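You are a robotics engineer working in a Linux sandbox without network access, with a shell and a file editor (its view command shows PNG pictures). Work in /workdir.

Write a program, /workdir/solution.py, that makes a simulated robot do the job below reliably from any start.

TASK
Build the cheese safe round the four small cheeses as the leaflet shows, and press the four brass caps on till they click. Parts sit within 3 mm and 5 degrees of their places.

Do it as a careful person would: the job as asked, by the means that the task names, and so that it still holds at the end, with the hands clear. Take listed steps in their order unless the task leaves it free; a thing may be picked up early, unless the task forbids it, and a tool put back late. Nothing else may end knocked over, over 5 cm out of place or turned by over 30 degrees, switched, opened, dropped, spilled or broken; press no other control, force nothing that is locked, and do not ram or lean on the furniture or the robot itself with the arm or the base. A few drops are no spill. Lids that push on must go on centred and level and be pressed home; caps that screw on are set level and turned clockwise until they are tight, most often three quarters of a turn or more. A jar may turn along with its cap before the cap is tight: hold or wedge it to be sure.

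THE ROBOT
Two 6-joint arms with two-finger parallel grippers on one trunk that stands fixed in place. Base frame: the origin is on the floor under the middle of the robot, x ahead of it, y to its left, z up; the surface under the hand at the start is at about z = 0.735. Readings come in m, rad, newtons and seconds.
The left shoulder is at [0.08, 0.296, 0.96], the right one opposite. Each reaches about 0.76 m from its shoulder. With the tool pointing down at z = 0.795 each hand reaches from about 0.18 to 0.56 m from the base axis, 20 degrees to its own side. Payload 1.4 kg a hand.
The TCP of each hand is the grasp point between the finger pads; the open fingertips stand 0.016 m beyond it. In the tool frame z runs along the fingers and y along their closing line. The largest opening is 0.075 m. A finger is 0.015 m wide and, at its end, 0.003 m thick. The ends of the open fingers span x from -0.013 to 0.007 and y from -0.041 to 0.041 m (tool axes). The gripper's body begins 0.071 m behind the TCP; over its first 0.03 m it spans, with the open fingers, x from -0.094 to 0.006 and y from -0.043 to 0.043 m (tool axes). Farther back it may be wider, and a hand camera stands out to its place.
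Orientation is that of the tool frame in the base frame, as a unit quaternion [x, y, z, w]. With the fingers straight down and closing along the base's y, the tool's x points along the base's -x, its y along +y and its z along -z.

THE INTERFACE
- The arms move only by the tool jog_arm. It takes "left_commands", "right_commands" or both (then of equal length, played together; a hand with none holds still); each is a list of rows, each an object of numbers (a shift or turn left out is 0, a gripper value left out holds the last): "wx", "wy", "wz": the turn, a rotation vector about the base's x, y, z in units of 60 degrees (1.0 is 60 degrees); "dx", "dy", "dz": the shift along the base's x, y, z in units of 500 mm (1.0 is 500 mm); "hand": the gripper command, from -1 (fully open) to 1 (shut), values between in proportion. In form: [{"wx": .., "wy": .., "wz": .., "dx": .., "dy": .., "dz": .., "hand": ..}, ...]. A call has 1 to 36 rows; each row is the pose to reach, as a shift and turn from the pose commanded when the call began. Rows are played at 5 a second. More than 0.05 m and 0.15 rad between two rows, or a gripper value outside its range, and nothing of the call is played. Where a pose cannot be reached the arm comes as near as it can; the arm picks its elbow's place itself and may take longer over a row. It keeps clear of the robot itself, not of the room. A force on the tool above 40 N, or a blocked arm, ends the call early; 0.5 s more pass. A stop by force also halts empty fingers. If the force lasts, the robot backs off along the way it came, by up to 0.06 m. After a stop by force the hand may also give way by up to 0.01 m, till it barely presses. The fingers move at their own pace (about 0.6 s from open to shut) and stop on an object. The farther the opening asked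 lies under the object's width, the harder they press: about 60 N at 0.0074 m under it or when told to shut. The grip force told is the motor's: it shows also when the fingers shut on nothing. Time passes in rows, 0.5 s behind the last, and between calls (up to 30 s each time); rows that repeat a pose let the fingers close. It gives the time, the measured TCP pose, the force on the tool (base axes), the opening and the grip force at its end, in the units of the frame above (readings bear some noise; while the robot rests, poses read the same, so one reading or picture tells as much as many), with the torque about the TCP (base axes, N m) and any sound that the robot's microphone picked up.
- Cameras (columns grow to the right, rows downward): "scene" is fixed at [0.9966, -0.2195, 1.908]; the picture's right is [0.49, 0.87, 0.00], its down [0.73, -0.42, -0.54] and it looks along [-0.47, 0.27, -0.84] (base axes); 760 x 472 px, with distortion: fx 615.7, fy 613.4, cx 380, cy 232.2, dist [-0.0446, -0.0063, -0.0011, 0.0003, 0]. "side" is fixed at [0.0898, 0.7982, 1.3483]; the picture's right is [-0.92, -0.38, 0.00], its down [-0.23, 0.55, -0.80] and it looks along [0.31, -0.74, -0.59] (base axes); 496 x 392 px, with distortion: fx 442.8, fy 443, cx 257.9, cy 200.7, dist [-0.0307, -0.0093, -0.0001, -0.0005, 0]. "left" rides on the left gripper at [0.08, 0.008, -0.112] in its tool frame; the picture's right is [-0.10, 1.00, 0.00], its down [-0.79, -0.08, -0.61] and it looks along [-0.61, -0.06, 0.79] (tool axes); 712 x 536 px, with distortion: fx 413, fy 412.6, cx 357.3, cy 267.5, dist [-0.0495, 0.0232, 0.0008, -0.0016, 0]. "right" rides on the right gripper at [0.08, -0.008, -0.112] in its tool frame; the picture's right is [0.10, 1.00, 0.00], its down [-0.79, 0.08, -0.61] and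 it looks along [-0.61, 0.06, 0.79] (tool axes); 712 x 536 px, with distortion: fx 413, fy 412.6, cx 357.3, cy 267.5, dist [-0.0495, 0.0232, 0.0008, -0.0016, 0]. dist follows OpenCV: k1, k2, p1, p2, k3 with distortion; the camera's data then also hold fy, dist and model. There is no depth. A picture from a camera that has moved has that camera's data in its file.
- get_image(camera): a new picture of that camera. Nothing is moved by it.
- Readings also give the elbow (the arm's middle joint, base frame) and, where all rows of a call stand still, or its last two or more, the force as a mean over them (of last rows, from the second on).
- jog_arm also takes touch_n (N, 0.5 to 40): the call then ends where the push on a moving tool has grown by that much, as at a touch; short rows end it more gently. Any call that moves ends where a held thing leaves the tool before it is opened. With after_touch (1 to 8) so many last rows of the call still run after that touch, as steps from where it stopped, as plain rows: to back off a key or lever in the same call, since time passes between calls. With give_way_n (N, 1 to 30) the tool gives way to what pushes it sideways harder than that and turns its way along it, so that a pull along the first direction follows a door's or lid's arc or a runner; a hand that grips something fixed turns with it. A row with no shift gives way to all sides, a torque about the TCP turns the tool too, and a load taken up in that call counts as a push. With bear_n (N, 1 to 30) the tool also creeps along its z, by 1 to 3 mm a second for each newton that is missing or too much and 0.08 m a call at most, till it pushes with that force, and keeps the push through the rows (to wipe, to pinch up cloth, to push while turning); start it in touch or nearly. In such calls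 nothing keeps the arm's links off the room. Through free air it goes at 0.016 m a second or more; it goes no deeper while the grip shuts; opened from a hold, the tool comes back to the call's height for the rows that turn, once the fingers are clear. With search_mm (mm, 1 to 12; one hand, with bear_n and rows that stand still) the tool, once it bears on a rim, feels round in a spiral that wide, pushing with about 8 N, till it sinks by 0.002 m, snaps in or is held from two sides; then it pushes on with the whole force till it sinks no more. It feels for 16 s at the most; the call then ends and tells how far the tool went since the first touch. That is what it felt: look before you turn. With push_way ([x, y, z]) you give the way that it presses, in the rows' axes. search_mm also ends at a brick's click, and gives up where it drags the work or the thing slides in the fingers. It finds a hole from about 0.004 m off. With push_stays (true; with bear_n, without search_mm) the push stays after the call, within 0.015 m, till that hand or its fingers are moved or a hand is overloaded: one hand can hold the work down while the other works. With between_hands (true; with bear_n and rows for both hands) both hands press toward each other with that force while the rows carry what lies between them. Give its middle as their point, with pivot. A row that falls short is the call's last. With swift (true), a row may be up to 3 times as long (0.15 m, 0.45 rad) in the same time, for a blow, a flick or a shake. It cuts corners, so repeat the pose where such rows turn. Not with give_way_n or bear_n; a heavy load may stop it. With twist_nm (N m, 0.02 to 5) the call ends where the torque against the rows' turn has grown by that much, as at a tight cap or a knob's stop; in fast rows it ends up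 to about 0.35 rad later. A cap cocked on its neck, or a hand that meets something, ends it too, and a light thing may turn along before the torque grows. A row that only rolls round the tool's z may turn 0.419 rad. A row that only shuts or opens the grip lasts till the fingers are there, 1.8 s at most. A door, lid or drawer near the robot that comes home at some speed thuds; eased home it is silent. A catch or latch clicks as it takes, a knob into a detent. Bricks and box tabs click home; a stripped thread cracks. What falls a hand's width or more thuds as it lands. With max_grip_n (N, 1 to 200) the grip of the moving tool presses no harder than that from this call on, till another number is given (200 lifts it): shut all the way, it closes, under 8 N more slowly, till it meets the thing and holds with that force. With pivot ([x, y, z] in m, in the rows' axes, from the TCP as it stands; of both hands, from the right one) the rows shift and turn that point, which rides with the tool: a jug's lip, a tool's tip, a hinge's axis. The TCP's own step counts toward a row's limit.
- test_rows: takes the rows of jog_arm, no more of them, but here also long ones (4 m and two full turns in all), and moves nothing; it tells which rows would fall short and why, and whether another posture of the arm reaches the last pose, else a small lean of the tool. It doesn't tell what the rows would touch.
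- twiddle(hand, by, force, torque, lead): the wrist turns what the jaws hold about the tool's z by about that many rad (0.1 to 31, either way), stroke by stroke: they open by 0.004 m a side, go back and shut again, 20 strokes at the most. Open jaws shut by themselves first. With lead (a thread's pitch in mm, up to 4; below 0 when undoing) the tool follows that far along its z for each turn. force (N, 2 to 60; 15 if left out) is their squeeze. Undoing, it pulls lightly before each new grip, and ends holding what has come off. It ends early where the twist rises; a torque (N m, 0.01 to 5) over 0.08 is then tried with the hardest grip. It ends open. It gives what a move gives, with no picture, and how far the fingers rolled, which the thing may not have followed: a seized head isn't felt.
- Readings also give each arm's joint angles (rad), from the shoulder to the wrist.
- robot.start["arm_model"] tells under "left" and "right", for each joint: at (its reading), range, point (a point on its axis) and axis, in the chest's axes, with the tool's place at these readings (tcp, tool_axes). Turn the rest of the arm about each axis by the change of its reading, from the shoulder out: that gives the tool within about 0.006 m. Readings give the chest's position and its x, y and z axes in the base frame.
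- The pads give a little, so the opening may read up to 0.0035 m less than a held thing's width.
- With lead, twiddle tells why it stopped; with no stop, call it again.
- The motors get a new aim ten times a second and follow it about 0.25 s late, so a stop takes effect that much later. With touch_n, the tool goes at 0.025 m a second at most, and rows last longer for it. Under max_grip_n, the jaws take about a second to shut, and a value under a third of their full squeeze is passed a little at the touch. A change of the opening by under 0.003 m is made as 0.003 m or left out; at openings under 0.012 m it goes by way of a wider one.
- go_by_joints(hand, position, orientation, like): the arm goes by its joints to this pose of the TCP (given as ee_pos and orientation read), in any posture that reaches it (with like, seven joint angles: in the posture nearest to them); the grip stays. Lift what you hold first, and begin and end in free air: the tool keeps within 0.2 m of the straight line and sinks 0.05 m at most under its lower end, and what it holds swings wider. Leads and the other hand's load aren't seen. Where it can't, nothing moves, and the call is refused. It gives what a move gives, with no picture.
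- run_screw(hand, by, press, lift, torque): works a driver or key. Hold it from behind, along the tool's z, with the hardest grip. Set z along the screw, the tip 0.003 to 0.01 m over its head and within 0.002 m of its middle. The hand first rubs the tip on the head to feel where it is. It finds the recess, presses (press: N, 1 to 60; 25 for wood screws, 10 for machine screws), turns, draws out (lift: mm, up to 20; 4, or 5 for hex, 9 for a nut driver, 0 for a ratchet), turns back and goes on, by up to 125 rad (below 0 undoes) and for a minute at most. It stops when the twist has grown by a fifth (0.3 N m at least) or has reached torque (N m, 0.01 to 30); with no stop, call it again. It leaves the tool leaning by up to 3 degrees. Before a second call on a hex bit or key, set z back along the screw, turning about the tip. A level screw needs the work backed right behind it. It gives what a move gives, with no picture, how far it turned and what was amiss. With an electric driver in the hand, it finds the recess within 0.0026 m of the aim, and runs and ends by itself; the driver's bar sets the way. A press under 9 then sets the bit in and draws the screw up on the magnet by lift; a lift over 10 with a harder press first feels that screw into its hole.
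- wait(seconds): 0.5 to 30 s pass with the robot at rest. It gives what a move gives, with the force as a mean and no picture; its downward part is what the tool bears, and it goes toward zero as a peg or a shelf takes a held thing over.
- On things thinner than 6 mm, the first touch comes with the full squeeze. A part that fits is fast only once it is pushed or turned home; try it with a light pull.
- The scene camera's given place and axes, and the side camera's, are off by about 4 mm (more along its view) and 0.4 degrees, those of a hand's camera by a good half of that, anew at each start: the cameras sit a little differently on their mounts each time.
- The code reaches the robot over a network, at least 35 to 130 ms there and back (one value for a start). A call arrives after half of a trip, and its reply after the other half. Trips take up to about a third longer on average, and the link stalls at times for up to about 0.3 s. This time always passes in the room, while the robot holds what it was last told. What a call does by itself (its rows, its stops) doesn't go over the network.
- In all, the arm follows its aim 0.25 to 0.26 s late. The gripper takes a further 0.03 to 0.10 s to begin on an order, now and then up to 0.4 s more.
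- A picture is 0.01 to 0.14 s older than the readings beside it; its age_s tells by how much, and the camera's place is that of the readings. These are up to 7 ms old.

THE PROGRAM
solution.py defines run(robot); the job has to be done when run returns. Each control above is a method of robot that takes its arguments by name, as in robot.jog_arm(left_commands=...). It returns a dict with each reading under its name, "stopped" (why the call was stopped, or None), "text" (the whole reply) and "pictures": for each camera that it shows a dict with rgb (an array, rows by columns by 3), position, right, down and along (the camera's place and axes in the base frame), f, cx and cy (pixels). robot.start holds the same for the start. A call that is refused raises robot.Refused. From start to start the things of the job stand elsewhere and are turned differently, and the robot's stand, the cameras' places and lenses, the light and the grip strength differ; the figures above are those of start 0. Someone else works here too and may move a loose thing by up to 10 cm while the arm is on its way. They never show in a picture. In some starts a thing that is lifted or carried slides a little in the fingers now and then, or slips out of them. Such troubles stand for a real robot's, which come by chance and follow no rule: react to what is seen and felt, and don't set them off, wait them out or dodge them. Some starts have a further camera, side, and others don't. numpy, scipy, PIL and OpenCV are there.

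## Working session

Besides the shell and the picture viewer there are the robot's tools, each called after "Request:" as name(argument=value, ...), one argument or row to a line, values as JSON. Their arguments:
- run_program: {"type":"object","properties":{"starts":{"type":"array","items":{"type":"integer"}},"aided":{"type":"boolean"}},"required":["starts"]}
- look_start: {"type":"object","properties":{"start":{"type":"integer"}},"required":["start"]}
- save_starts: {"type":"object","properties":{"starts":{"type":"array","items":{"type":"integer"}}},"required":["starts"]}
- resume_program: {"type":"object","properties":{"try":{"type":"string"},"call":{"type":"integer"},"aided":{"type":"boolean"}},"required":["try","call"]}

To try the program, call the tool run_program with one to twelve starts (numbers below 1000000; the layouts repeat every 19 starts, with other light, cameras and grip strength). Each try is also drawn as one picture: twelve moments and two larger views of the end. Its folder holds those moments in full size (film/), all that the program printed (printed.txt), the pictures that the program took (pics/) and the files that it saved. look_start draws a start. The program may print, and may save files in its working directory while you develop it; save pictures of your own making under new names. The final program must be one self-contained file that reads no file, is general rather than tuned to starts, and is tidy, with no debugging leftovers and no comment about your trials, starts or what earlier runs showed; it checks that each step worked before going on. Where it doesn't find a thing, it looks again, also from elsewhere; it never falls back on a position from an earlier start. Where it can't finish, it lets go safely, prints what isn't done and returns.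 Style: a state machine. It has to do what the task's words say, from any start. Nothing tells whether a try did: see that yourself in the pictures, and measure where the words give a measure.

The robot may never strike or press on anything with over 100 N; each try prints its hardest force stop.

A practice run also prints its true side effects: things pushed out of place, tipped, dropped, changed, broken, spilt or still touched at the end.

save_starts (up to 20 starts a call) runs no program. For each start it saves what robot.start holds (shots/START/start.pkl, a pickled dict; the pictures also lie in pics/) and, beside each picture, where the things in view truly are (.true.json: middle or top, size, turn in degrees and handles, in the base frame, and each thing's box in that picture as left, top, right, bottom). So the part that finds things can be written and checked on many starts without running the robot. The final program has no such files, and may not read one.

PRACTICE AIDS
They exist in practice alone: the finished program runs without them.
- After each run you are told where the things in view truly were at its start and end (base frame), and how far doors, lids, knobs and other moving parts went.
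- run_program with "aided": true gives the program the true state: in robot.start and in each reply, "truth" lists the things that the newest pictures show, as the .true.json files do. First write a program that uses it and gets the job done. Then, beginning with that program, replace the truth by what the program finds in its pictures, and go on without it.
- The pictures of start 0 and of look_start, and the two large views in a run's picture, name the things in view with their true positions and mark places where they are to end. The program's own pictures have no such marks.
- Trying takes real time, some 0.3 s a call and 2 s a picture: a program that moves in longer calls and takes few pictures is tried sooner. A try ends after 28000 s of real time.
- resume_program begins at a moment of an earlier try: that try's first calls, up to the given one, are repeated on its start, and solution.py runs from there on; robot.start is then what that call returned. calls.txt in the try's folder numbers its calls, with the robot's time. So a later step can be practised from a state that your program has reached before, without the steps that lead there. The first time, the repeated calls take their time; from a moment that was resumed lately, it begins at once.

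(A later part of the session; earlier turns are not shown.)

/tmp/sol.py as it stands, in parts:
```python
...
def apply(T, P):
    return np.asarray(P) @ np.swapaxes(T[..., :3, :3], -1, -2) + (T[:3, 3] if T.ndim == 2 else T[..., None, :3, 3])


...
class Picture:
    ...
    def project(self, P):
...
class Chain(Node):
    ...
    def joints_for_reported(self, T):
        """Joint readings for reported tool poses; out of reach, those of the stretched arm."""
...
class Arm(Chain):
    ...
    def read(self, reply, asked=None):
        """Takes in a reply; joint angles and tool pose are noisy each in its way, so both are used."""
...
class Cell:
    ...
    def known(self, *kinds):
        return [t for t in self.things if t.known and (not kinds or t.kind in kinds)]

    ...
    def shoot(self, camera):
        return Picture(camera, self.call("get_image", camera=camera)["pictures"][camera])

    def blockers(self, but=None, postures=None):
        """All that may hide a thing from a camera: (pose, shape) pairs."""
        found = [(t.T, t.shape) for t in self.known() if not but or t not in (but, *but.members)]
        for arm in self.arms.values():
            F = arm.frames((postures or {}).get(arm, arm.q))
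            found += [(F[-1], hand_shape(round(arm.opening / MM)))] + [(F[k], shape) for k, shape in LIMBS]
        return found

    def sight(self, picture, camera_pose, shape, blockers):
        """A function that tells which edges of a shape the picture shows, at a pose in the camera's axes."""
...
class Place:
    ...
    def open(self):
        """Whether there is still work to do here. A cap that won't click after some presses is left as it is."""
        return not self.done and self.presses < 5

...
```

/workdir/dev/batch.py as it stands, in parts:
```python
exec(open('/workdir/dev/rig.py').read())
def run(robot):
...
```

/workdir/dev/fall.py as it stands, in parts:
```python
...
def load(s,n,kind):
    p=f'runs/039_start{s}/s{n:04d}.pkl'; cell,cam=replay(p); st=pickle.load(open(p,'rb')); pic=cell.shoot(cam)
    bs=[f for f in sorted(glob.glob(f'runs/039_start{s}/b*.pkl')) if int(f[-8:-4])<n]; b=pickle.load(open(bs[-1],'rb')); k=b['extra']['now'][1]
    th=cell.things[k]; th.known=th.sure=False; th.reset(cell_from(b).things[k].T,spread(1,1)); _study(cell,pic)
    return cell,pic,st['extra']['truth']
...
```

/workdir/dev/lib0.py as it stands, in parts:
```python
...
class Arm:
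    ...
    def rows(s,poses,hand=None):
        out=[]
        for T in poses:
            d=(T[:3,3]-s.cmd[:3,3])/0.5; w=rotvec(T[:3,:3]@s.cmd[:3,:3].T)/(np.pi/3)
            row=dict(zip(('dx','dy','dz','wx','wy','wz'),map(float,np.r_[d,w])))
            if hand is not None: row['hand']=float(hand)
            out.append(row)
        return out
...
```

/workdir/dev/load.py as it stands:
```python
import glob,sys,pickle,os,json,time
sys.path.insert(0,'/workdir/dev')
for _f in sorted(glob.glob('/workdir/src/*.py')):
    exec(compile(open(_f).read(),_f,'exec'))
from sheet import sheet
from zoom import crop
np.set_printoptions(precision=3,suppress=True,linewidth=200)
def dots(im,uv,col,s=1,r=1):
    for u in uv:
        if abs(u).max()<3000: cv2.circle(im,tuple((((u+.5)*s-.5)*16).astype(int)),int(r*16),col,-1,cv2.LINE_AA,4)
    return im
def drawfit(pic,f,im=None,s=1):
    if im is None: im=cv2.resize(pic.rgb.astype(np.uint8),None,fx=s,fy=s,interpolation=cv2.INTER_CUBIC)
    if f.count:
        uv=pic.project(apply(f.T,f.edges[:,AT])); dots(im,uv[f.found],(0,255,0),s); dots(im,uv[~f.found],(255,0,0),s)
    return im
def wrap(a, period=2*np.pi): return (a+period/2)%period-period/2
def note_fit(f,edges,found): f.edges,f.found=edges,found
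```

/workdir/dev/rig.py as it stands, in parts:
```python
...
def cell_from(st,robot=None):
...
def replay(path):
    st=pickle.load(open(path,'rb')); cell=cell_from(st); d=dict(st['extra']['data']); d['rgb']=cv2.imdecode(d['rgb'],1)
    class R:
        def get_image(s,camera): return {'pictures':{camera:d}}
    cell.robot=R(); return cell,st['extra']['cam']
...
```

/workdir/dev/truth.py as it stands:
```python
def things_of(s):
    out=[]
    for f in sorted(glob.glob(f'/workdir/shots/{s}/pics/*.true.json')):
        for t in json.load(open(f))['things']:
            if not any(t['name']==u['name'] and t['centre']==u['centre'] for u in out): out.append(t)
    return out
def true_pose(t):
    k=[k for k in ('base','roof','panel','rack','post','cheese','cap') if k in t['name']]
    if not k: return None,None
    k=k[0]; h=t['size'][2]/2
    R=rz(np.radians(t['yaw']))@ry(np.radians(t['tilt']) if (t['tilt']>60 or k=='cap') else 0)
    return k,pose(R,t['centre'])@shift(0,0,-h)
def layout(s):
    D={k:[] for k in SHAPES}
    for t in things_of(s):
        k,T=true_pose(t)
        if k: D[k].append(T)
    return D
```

```bash
cd /workdir && cat > /tmp/a.py <<'EOF'
exec(open('/workdir/dev/rig.py').read())
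ims=[]
for n in (665,668,670,676,682,686):
    cell,cam=replay('runs/050_start140/s%04d.pkl'%n); pic=cell.shoot(cam); arm=cell.arms[cam]
    im=cv2.resize(pic.rgb.astype(np.uint8),None,fx=1.5,fy=1.5)
    eye=cell.cameras[cam].T
    for t in cell.known('base','roof','cap','leaflet'):
        T=inv(eye)@t.T; E=cell.sight(pic,eye,t.looks,cell.blockers(t))(T)
        if len(E): dots(im,pic.project(apply(T,E[:,AT])),(255,0,255),1.5,1.6)
    cv2.putText(im,str(n),(5,30),0,1,(255,255,0),2); ims.append(cv2.resize(im,(660,497),interpolation=cv2.INTER_AREA))
    e=arm.errors; print(n,'q',arm.q/DEG,'joint offs',e[:36].reshape(6,6)[np.arange(6),3+np.array(JOINT_AXES)]/DEG,'slop',e[arm.SLOP]/DEG,'sag',e[arm.SAG]/DEG,'root',e[:6]*U)
cv2.imwrite('v/a.png',np.vstack([np.hstack(ims[:3]),np.hstack(ims[3:])])[:,:,::-1])
EOF
python3 /tmp/a.py 2>&1 | cut -c1-260; grep -E "^\[(665|668|670|676|682|686|692)\] look" runs/050_start140/log.txt | cut -c1-260
```

```text
665 q [ 23.91  70.61  40.69  23.71 -25.3  -26.99] joint offs [ 0.1  -0.12 -0.29  5.43  0.92  0.96] slop [ 0.  0. -0.  0. -0.  0.] sag [ 0.04 -0.    0.38  0.82] root [17.28  3.68 -3.9  -0.35 -0.15  0.1 ]
668 q [ 24.18  67.68  50.01  13.58 -26.19 -25.76] joint offs [ 0.11 -0.11 -0.32  5.43  0.92  0.96] slop [ 0.   -0.11  0.13  0.24  0.02 -0.06] sag [ 0.04 -0.    0.38  0.81] root [17.31  3.78 -3.9  -0.35 -0.14  0.11]
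670 q [ 24.01  72.07  49.68  11.13 -27.17 -27.51] joint offs [ 0.11 -0.09 -0.36  5.43  0.92  0.96] slop [ 0.01 -0.07  0.17  0.18 -0.02 -0.06] sag [ 0.04 -0.    0.38  0.8 ] root [17.34  3.85 -3.86 -0.34 -0.13  0.11]
676 q [ 23.98  71.21  44.29  19.3  -26.28 -28.2 ] joint offs [ 0.11 -0.07 -0.38  5.43  0.92  0.96] slop [ 0.   -0.04  0.08  0.07 -0.07 -0.  ] sag [0.04 0.   0.38 0.8 ] root [17.38  3.89 -3.74 -0.34 -0.12  0.11]
682 q [ 22.09  64.98  31.09  68.78 -36.08 114.55] joint offs [ 0.12 -0.08 -0.41  5.43  0.92  0.96] slop [ 0. -0.  0.  0. -0.  0.] sag [0.04 0.   0.39 0.79] root [17.44  4.   -3.67 -0.33 -0.12  0.12]
686 q [ 22.11  63.67  32.35  61.48 -36.11 114.87] joint offs [ 0.12 -0.08 -0.41  5.45  0.92  0.97] slop [ 0.03  0.2   0.81  0.78 -0.26 -0.05] sag [ 0.04 -0.    0.38  0.79] root [17.42  3.99 -3.66 -0.33 -0.11  0.12]
[665] look right 0.4s base0 n154 s0.62 x25 d5.1,-1.8,0.2 r0.6 | base0 n156 s0.74 x8 d5.2,1.2,0.5 r0.9 | base0 n155 s0.86 x11 d4.6,4.2,2.2 r1.8
[668] look right 0.1s base0 n150 s0.88 x2 d0.9,-0.0,0.3 r0.1
[670] look right 0.3s base0 n109 s0.79 x2 d0.6,-0.6,-0.6 r0.1 | base0 n109 s0.78 x1 d0.6,-0.7,-0.7 r0.1 | base0 n109 s0.77 x1 d0.4,-1.0,-0.4 r0.2 | cap2 n36 s0.81 x5 d-0.8,-0.2,1.6 r2.3
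[676] look right 0.1s base0 n135 s0.81 x11 d3.0,-0.6,0.8 r0.4 | cap2 n28 s1.00 x5 d1.6,-1.6,-0.4 r3.5
[682] look right 0.3s roof0 n108 s0.34 x4 d-0.4,1.5,-0.0 r0.2 | roof0 n119 s0.36 x12 d2.3,1.5,-5.1 r0.7 | roof0 n114 s0.76 x7 d11.4,5.2,9.7 r3.7 | cap2 n30 s0.96 x0 d-0.2,0.0,0.4 r0.7
[686] look right 0.2s roof0 n92 s0.50 x13 d2.4,0.4,0.4 r0.4 | roof0 n96 s0.72 x8 d2.8,3.3,1.0 r1.0 | roof0 n99 s0.73 x2 d2.9,2.9,-0.7 r1.7 | cap2 n24 s1.00 x22 d9.3,-1.4,5.6 r3.1
[692] look right 0.2s roof0 n106 s0.89 x4 d-1.3,0.2,0.4 r0.2 | base0 n45 s1.00 x1 d-0.1,0.3,0.1 r0.1 | cap2 n25 s1.00 x0 d0.0,0.0,0.0 r0.3
```

View /workdir/v/a.png

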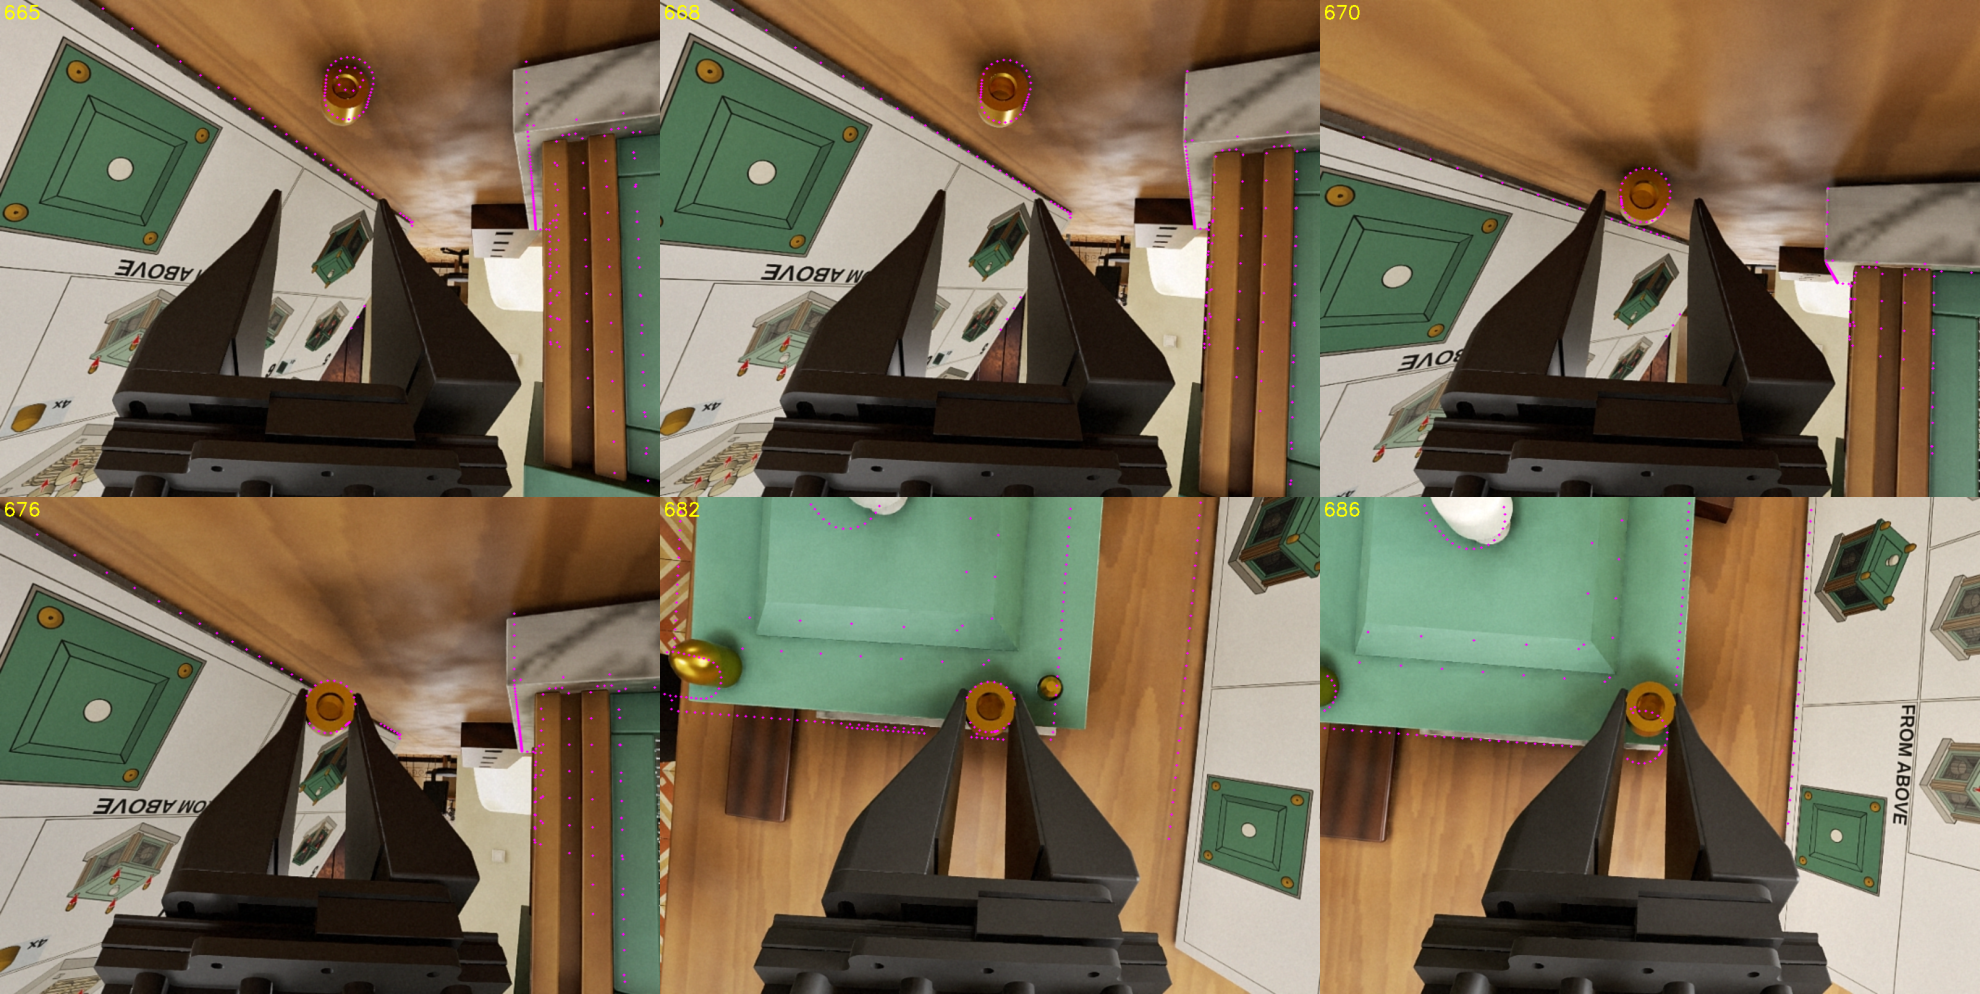

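```bash
cd /workdir && cat > /tmp/a.py <<'EOF'
exec(open('/workdir/dev/rig.py').read())
import re
for f in sorted(glob.glob('runs/050_start140/[bs]0*.pkl'),key=lambda f:f[-8:]):
    n=int(f[-8:-4])
    if 672<=n<=703 or 755<=n<=775:
        cell=cell_from(pickle.load(open(f,'rb'))); a=cell.right
        print(f[-9:-4],'q',a.q/DEG,'aim-q',(a.joints_for_reported(a.aim)-a.q)/DEG,'sent-q',((a.joints_for_reported(a.sent)-a.q)/DEG)[1:3],'F',a.force,a.aim_known)
EOF
python3 /tmp/a.py 2>&1 | cut -c1-200; sed -n 674,684p runs/050_start140/calls.txt
```

```text
s0676 q [ 23.98  71.21  44.29  19.3  -26.28 -28.2 ] aim-q [-0.03 -0.29 -0.35  0.39 -0.03  0.03] sent-q [-0.42 -0.43] F [-0.13  0.16 -1.52] True
b0676 q [ 23.98  71.21  44.29  19.3  -26.28 -28.2 ] aim-q [-0.03 -0.29 -0.35  0.39 -0.03  0.03] sent-q [-0.42 -0.43] F [-0.13  0.16 -1.52] True
b0677 q [ 22.16  65.4   30.73  65.79 -34.1  104.3 ] aim-q [ 0. -0.  0.  0.  0.  0.] sent-q [-0.  0.] F [-4.2 -1.1 -1.8] False
b0680 q [ 22.15  61.89  31.52  64.69 -34.19 104.37] aim-q [ 0.01  0.11 -1.03  0.54  0.08 -0.  ] sent-q [-0.01 -1.1 ] F [ 2.14  0.5  -0.22] True
s0682 q [ 22.09  64.98  31.09  68.78 -36.08 114.55] aim-q [ 0.16 -0.48 -3.97 -0.35  0.32  0.25] sent-q [-0.6  -4.04] F [-16.91  -5.81  -5.64] True
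s0685 q [ 22.11  63.67  32.35  61.48 -36.11 114.87] aim-q [ 0.2  -2.59  3.18 -2.41  0.09  0.46] sent-q [-2.71  3.11] F [4.52 1.1  0.58] True
s0686 q [ 22.11  63.67  32.35  61.48 -36.11 114.87] aim-q [ 0.2  -2.59  3.18 -2.41  0.09  0.46] sent-q [-2.71  3.11] F [4.52 1.1  0.58] True
b0686 q [ 22.11  63.67  32.35  61.48 -36.11 114.87] aim-q [ 0.2  -2.59  3.18 -2.41  0.09  0.46] sent-q [-2.71  3.11] F [4.52 1.1  0.58] True
s0691 q [ 21.52  55.8   52.2   43.5  -40.77 117.  ] aim-q [-0.04  0.11  0.38 -0.16 -0.1  -0.03] sent-q [-0.01  0.31] F [-4.3  -1.29 -0.51] True
s0692 q [ 21.52  55.8   52.2   43.5  -40.77 117.  ] aim-q [-0.04  0.11  0.38 -0.16 -0.1  -0.03] sent-q [-0.01  0.31] F [-4.3  -1.29 -0.51] True
s0697 q [ 21.36  55.48  54.49  43.91 -42.08 116.73] aim-q [ 0.11  0.4   0.13  0.59  0.85 -0.13] sent-q [0.29 0.06] F [-2.64 -0.93 -0.03] True
s0698 q [ 21.36  55.48  54.49  43.91 -42.08 116.73] aim-q [ 0.11  0.4   0.13  0.59  0.85 -0.13] sent-q [0.29 0.06] F [-2.64 -0.93 -0.03] True
b0699 q [ 21.42  55.88  54.3   43.6  -42.56 116.72] aim-q [ 0.05  1.65  0.32  0.9   1.32 -0.12] sent-q [1.54 0.25] F [-3.29 -1.68  2.39] True
s0702 q [ 21.48  56.1   52.98  45.29 -42.7  116.57] aim-q [-0.03  0.19  0.31  0.08  0.91 -0.13] sent-q [0.08 0.24] F [-1.11 -0.37 -0.95] True
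s0703 q [ 21.48  56.1   52.98  45.29 -42.7  116.57] aim-q [-0.03  0.19  0.31  0.08  0.91 -0.13] sent-q [0.08 0.24] F [-1.11 -0.37 -0.95] True
b0703 q [ 21.48  56.1   52.98  45.29 -42.7  116.57] aim-q [-0.03  0.19  0.31  0.08  0.91 -0.13] sent-q [0.08 0.24] F [-1.11 -0.37 -0.95] True
s0758 q [  9.18  48.83  97.97  60.5   12.   -20.99] aim-q [ 0.08 -0.34 -0.22  0.73  0.01  0.03] sent-q [-0.39 -0.23] F [ 1.74  0.65 -2.13] True
b0758 q [  9.18  48.83  97.97  60.5   12.   -20.99] aim-q [ 0.08 -0.34 -0.22  0.73  0.01  0.03] sent-q [-0.39 -0.23] F [ 1.74  0.65 -2.13] True
s0760 q [36.21 32.74 85.28  0.8   2.71  1.98] aim-q [ 0.34 -0.08  0.82 -0.64  0.25 -0.13] sent-q [-0.21  0.73] F [-0.06  0.04  0.36] True
s0763 q [36.43 33.13 87.92 -2.27  2.59  2.2 ] aim-q [ 0.24  0.34  0.2  -0.3   0.23 -0.07] sent-q [0.22 0.11] F [1.66 0.95 1.  ] True
s0764 q [36.43 33.13 87.92 -2.27  2.59  2.2 ] aim-q [ 0.24  0.34  0.2  -0.3   0.23 -0.07] sent-q [0.22 0.11] F [1.66 0.95 1.  ] True
s0766 q [36.43 33.13 87.92 -2.27  2.59  2.2 ] aim-q [ 0.24  0.34  0.2  -0.3   0.23 -0.07] sent-q [0.22 0.11] F [1.66 0.95 1.  ] True
b0767 q [36.43 33.13 87.92 -2.27  2.59  2.2 ] aim-q [ 0.24  0.34  0.2  -0.3   0.23 -0.07] sent-q [0.22 0.11] F [1.66 0.95 1.  ] True
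s0767 q [36.43 33.13 87.92 -2.27  2.59  2.2 ] aim-q [ 0.24  0.34  0.2  -0.3   0.23 -0.07] sent-q [0.22 0.11] F [1.66 0.95 1.  ] True
s0772 q [36.69 34.41 89.23 -4.82  3.02  2.5 ] aim-q [-0.13 -0.29  0.3  -0.13 -0.27 -0.14] sent-q [-0.41  0.21] F [-0.17 -0.27 -1.28] True
s0773 q [36.69 34.41 89.23 -4.82  3.02  2.5 ] aim-q [-0.13 -0.29  0.3  -0.13 -0.27 -0.14] sent-q [-0.41  0.21] F [-0.17 -0.27 -1.28] True
674 1218.8 s jog_arm
675 1220.8 s jog_arm
676 1220.9 s get_image
677 1228.1 s jog_arm
678 1228.9 s go_by_joints
679 1232.5 s jog_arm
680 1234.4 s jog_arm
681 1236.5 s jog_arm
682 1236.5 s get_image
683 1238.0 s jog_arm
684 1244.6 s jog_arm
```

```bash
cd /workdir && cat > /tmp/a.py <<'EOF'
exec(open('/workdir/dev/rig.py').read())
A=Arm.__new__(Arm); rows=[]
for f in sorted(glob.glob('runs/0[45][09]_start1*/s0*.pkl')+glob.glob('runs/038*/s0*.pkl')):
    st=pickle.load(open(f,'rb'))
    for c,d in st['nodes']:
        if c=='Arm' and d['aim_known'] and d['side']==st['extra']['cam']:
            A.root=d['root']; qa=A.joints_for_reported(d['sent']); rows.append((f[5:-4],d['side'][0],d['q']/DEG,(qa-d['q'])/DEG,d['force']))
pickle.dump(rows,open('/tmp/rows.pkl','wb'))
E=np.array([r[2][2]+r[3][2] for r in rows]); D=np.array([r[3] for r in rows]); Fo=np.array([np.linalg.norm(r[4]) for r in rows])
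for a,b in ((0,24),(24,28),(28,32),(32,36),(36,42),(42,50),(50,180)):
    k=(E>=a)&(E<b)
    if k.any(): print(a,b,k.sum(),'elbow d pct',np.percentile(D[k,2],[2,25,50,75,98]),'sh',np.percentile(D[k,1],[2,50,98]),'F',np.percentile(Fo[k],[50,98]))
for r in rows:
    if abs(r[3][2])>2 : print(r[0],r[1],r[2].round(0),r[3].round(1),r[4].round(0))
EOF
python3 /tmp/a.py 2>&1 | cut -c1-170 | head -50
```

```text
0 24 4 elbow d pct [-1.79  0.34  1.89  3.16  4.51] sh [-2.94 -1.25  1.34] F [3.68 4.64]
24 28 11 elbow d pct [-4.1  -3.1  -0.39  0.16  1.16] sh [-0.69 -0.03  2.16] F [ 3.51 16.53]
28 32 70 elbow d pct [-3.1  -1.84 -1.04  0.14  2.6 ] sh [-2.53  0.38  1.66] F [2.5  8.77]
32 36 133 elbow d pct [-3.2  -1.16 -0.6   0.27  1.62] sh [-0.98  0.17  1.66] F [2.71 7.34]
36 42 313 elbow d pct [-2.27 -0.91 -0.27  0.3   1.29] sh [-1.06  0.07  1.29] F [2.66 7.63]
42 50 620 elbow d pct [-1.5  -0.63 -0.22  0.15  1.26] sh [-1.4   0.01  0.98] F [2.4  6.58]
50 180 6564 elbow d pct [-0.92 -0.27 -0.03  0.18  0.74] sh [-0.88  0.12  0.74] F [1.43 4.26]
038_start64/s0280 l [-6. 62. 38. 79. 35. 78.] [-0.1  0.9 -2.1  1.2  0.2  0.4] [ 1.  0. -0.]
038_start64/s0356 r [ 27.  55.  37.  31. -60. -36.] [ 0.2  0.5 -2.2  0.6 -0.1 -0.3] [-5. -2. -2.]
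038_start64/s0393 r [ 27.  57.  31.  36. -59. -37.] [ 0.1  0.3 -2.1  0.6 -0.1  0. ] [-5. -3. -2.]
038_start64/s0413 r [ 28.  57.  31.  36. -58. -37.] [ 0.2  1.  -2.6  1.6 -0.2 -0.3] [-5. -2. -2.]
038_start64/s0952 r [ 8. 77. 42.  8.  6.  8.] [ 0.1  1.  -2.6  1.6 -0.4  0.3] [-10.  -2.   1.]
038_start65/s0210 l [-37.  55.  48.  40. -27. -28.] [ 0.   1.  -2.1  1.  -0.1 -0.3] [-2.  2. -0.]
038_start65/s0428 l [-12.  52.  32.  69.  55.  65.] [ 0.2  1.3 -2.3  1.   0.4 -0.2] [-6.  0. -2.]
038_start69/s0620 r [ 70.  55.  54.  69.  45. -98.] [ 0.3 -1.2  2.1 -1.5  0.8 -0.4] [2. 4. 0.]
038_start75/s0109 l [-34.  74.  20.  78.  10.  70.] [ 0.  -1.3  2.7 -1.4  0.   0. ] [-4.  2. -0.]
038_start75/s0196 r [ 11.  73.  22.  85. -54. -81.] [-0.1 -3.5  8.  -3.9  0.3 -0. ] [-2.  1.  0.]
038_start75/s0306 l [-20.  61.  28.  79.  21.  65.] [ 0.   1.1 -2.2  1.2 -0.  -0. ] [-7.  2. -1.]
038_start75/s0409 l [-45.  46.  36.  66. -30. -41.] [-0.2  1.6 -3.9  2.  -0.3 -0.2] [ 3. -3.  1.]
038_start75/s0413 l [-45.  46.  36.  66. -30. -41.] [-0.1  1.4 -3.3  1.5 -0.3 -0.2] [-1.  1. -2.]
038_start75/s0587 r [ 12.  68.  36.  68. -49. 105.] [-0.  -1.2  2.  -1.2 -0.3 -0.2] [-4. -0. -1.]
038_start75/s0591 r [ 12.  74.  18.  82. -48. 106.] [-0.1 -3.   4.6 -2.5 -0.2 -0.2] [-0. -0.  0.]
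049_start118/s0189 r [ 20.  72.  34.  67. -59.  15.] [-0.1  0.9 -2.4  1.1 -0.1 -0.2] [-6. -1. -0.]
049_start118/s0192 r [ 20.  72.  34.  67. -59.  15.] [-0.1  0.9 -2.4  1.1 -0.1 -0.2] [-6. -1. -0.]
049_start118/s0197 r [ 20.  72.  34.  67. -59.  15.] [-0.1  0.9 -2.4  1.1 -0.1 -0.2] [-6. -1. -0.]
049_start118/s0201 r [ 20.  72.  34.  67. -59.  15.] [-0.1  0.9 -2.4  1.1 -0.1 -0.2] [-6. -1. -0.]
049_start118/s0263 l [-28.  54.  48.  61.  -6. -22.] [-0.   0.2 -2.1  1.6 -0.1 -0. ] [-1.  0. -1.]
049_start120/s0628 r [12. 80. 31. 37. 36. 57.] [ 0.1  2.3 -4.1  2.1  0.2  0.2] [-7. -2.  1.]
049_start125/s0618 l [-1. 57. 33. 77. 20. 53.] [ 0.3  1.  -2.6  1.7 -0.2  0.2] [2. 0. 0.]
049_start127/s0343 r [ 51.  66.  37.  20. -36. -24.] [ 0.1  1.7 -3.2  2.   0.4 -0.2] [-1. -1.  0.]
049_start127/s0353 r [ 51.  67.  36.  21. -36. -24.] [ 0.1  1.4 -2.4  1.6 -0.  -0.1] [2. 2. 0.]
049_start127/s0410 l [-36.  44.  38.  56. -11. -15.] [-0.2 -1.3  3.9 -2.  -0.4 -0.4] [-2.  1. -1.]
049_start127/s0414 l [-36.  44.  40.  55. -11. -15.] [-0.2 -1.4  2.  -1.7 -0.4 -0.3] [ 4. -2.  1.]
049_start127/s0624 l [-20.  53.  48.  37.  -1.  -2.] [ 0.  -1.5  2.6 -1.8  0.   0.1] [ 6. -2.  1.]
049_start127/s0754 r [-1. 72. 40. 21.  9.  7.] [ 0.2  1.9 -3.3  1.6  0.1  0.1] [-1. -0.  0.]
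049_start129/s0402 l [-38.  43.  43.  57. -22. -28.] [ 0.1  1.4 -2.6  1.2 -0.  -0. ] [-3.  3. -2.]
049_start129/s0404 l [-38.  44.  40.  59. -22. -29.] [ 0.1  1.  -2.   0.8 -0.2 -0.2] [ 1. -1.  0.]
049_start129/s0438 l [-26.  54.  37.  72.  19.  48.] [ 0.2  1.3 -3.4  1.9  0.2  0.4] [ 5. -2.  2.]
049_start129/s0452 l [-38.  47.  36.  62. -22. -29.] [-0.   0.7 -2.5  1.2 -0.2 -0.2] [ 5. -4.  2.]
049_start129/s0456 l [-38.  47.  36.  62. -22. -29.] [ 0.1  0.5 -2.4  0.9 -0.2 -0. ] [ 4. -3.  2.]
049_start129/s0658 l [  -2.   52.   51.   65.   35. -106.] [-0.   0.4 -2.   1.2  0.   0.1] [-2. -0. -1.]
049_start129/s0793 l [-21.  38.  41.  71.  16.  86.] [-0.2  1.3 -3.1  1.6  0.1  0.2] [ 4. -1.  2.]
049_start129/s0817 l [-30.  55.  35.  47.   1.   3.] [-0.1  1.7 -3.1  1.7 -0.2  0.1] [ 3. -1.  1.]
049_start130/s0527 r [27. 52. 40. 44.  0.  3.] [ 0.   1.3 -2.1  1.2  0.1 -0.2] [3. 1. 2.]
050_start136/s0651 r [ 15.  62.  31.  77. -34. 105.] [ 0.   1.2 -2.6  1.6 -0.  -0.1] [-2. -0. -1.]
050_start140/s0268 l [13. 61. 43. 50. 14. 16.] [ 0.   0.4 -2.1  1.   0.   0. ] [ 4.  1. -1.]
050_start140/s0682 r [ 22.  65.  31.  69. -36. 115.] [ 0.2 -0.6 -4.  -0.5  0.1  0.2] [-17.  -6.  -6.]
050_start140/s0686 r [ 22.  64.  32.  61. -36. 115.] [ 0.2 -2.7  3.1 -2.5 -0.1  0.5] [5. 1. 1.]
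050_start141/s0339 r [ 23.  61.  38.  28. -67. -30.] [-0.1  0.3 -2.   1.2 -0.4 -0.3] [-1. -0. -1.]
050_start142/s0748 l [-12.  52.  34.  74.   0.   2.] [-0.   1.7 -3.   1.6 -0.2 -0.2] [-3.  1. -0.]
```

```bash
cd /workdir && ls && wc -l src/*.py && ls runs | tail -5 && free -m
```

```text
dev
pics
runs
shots
solution.py
src
start0
v
    18 src/00_head.py
    99 src/10_math.py
   168 src/20_solids.py
   124 src/25_parts.py
    50 src/26_hand.py
    84 src/30_camera.py
   107 src/40_fit.py
   189 src/45_seek.py
   214 src/50_belief.py
   326 src/60_arm.py
   445 src/70_cell.py
   319 src/75_plan.py
   522 src/80_build.py
  2665 total
050_start142
050_start143
050_start145
050_start147
050_start150
               total        used        free      shared  buff/cache   available
Mem:            3984         369        3630          13         216        3615
Swap:              0           0           0
```

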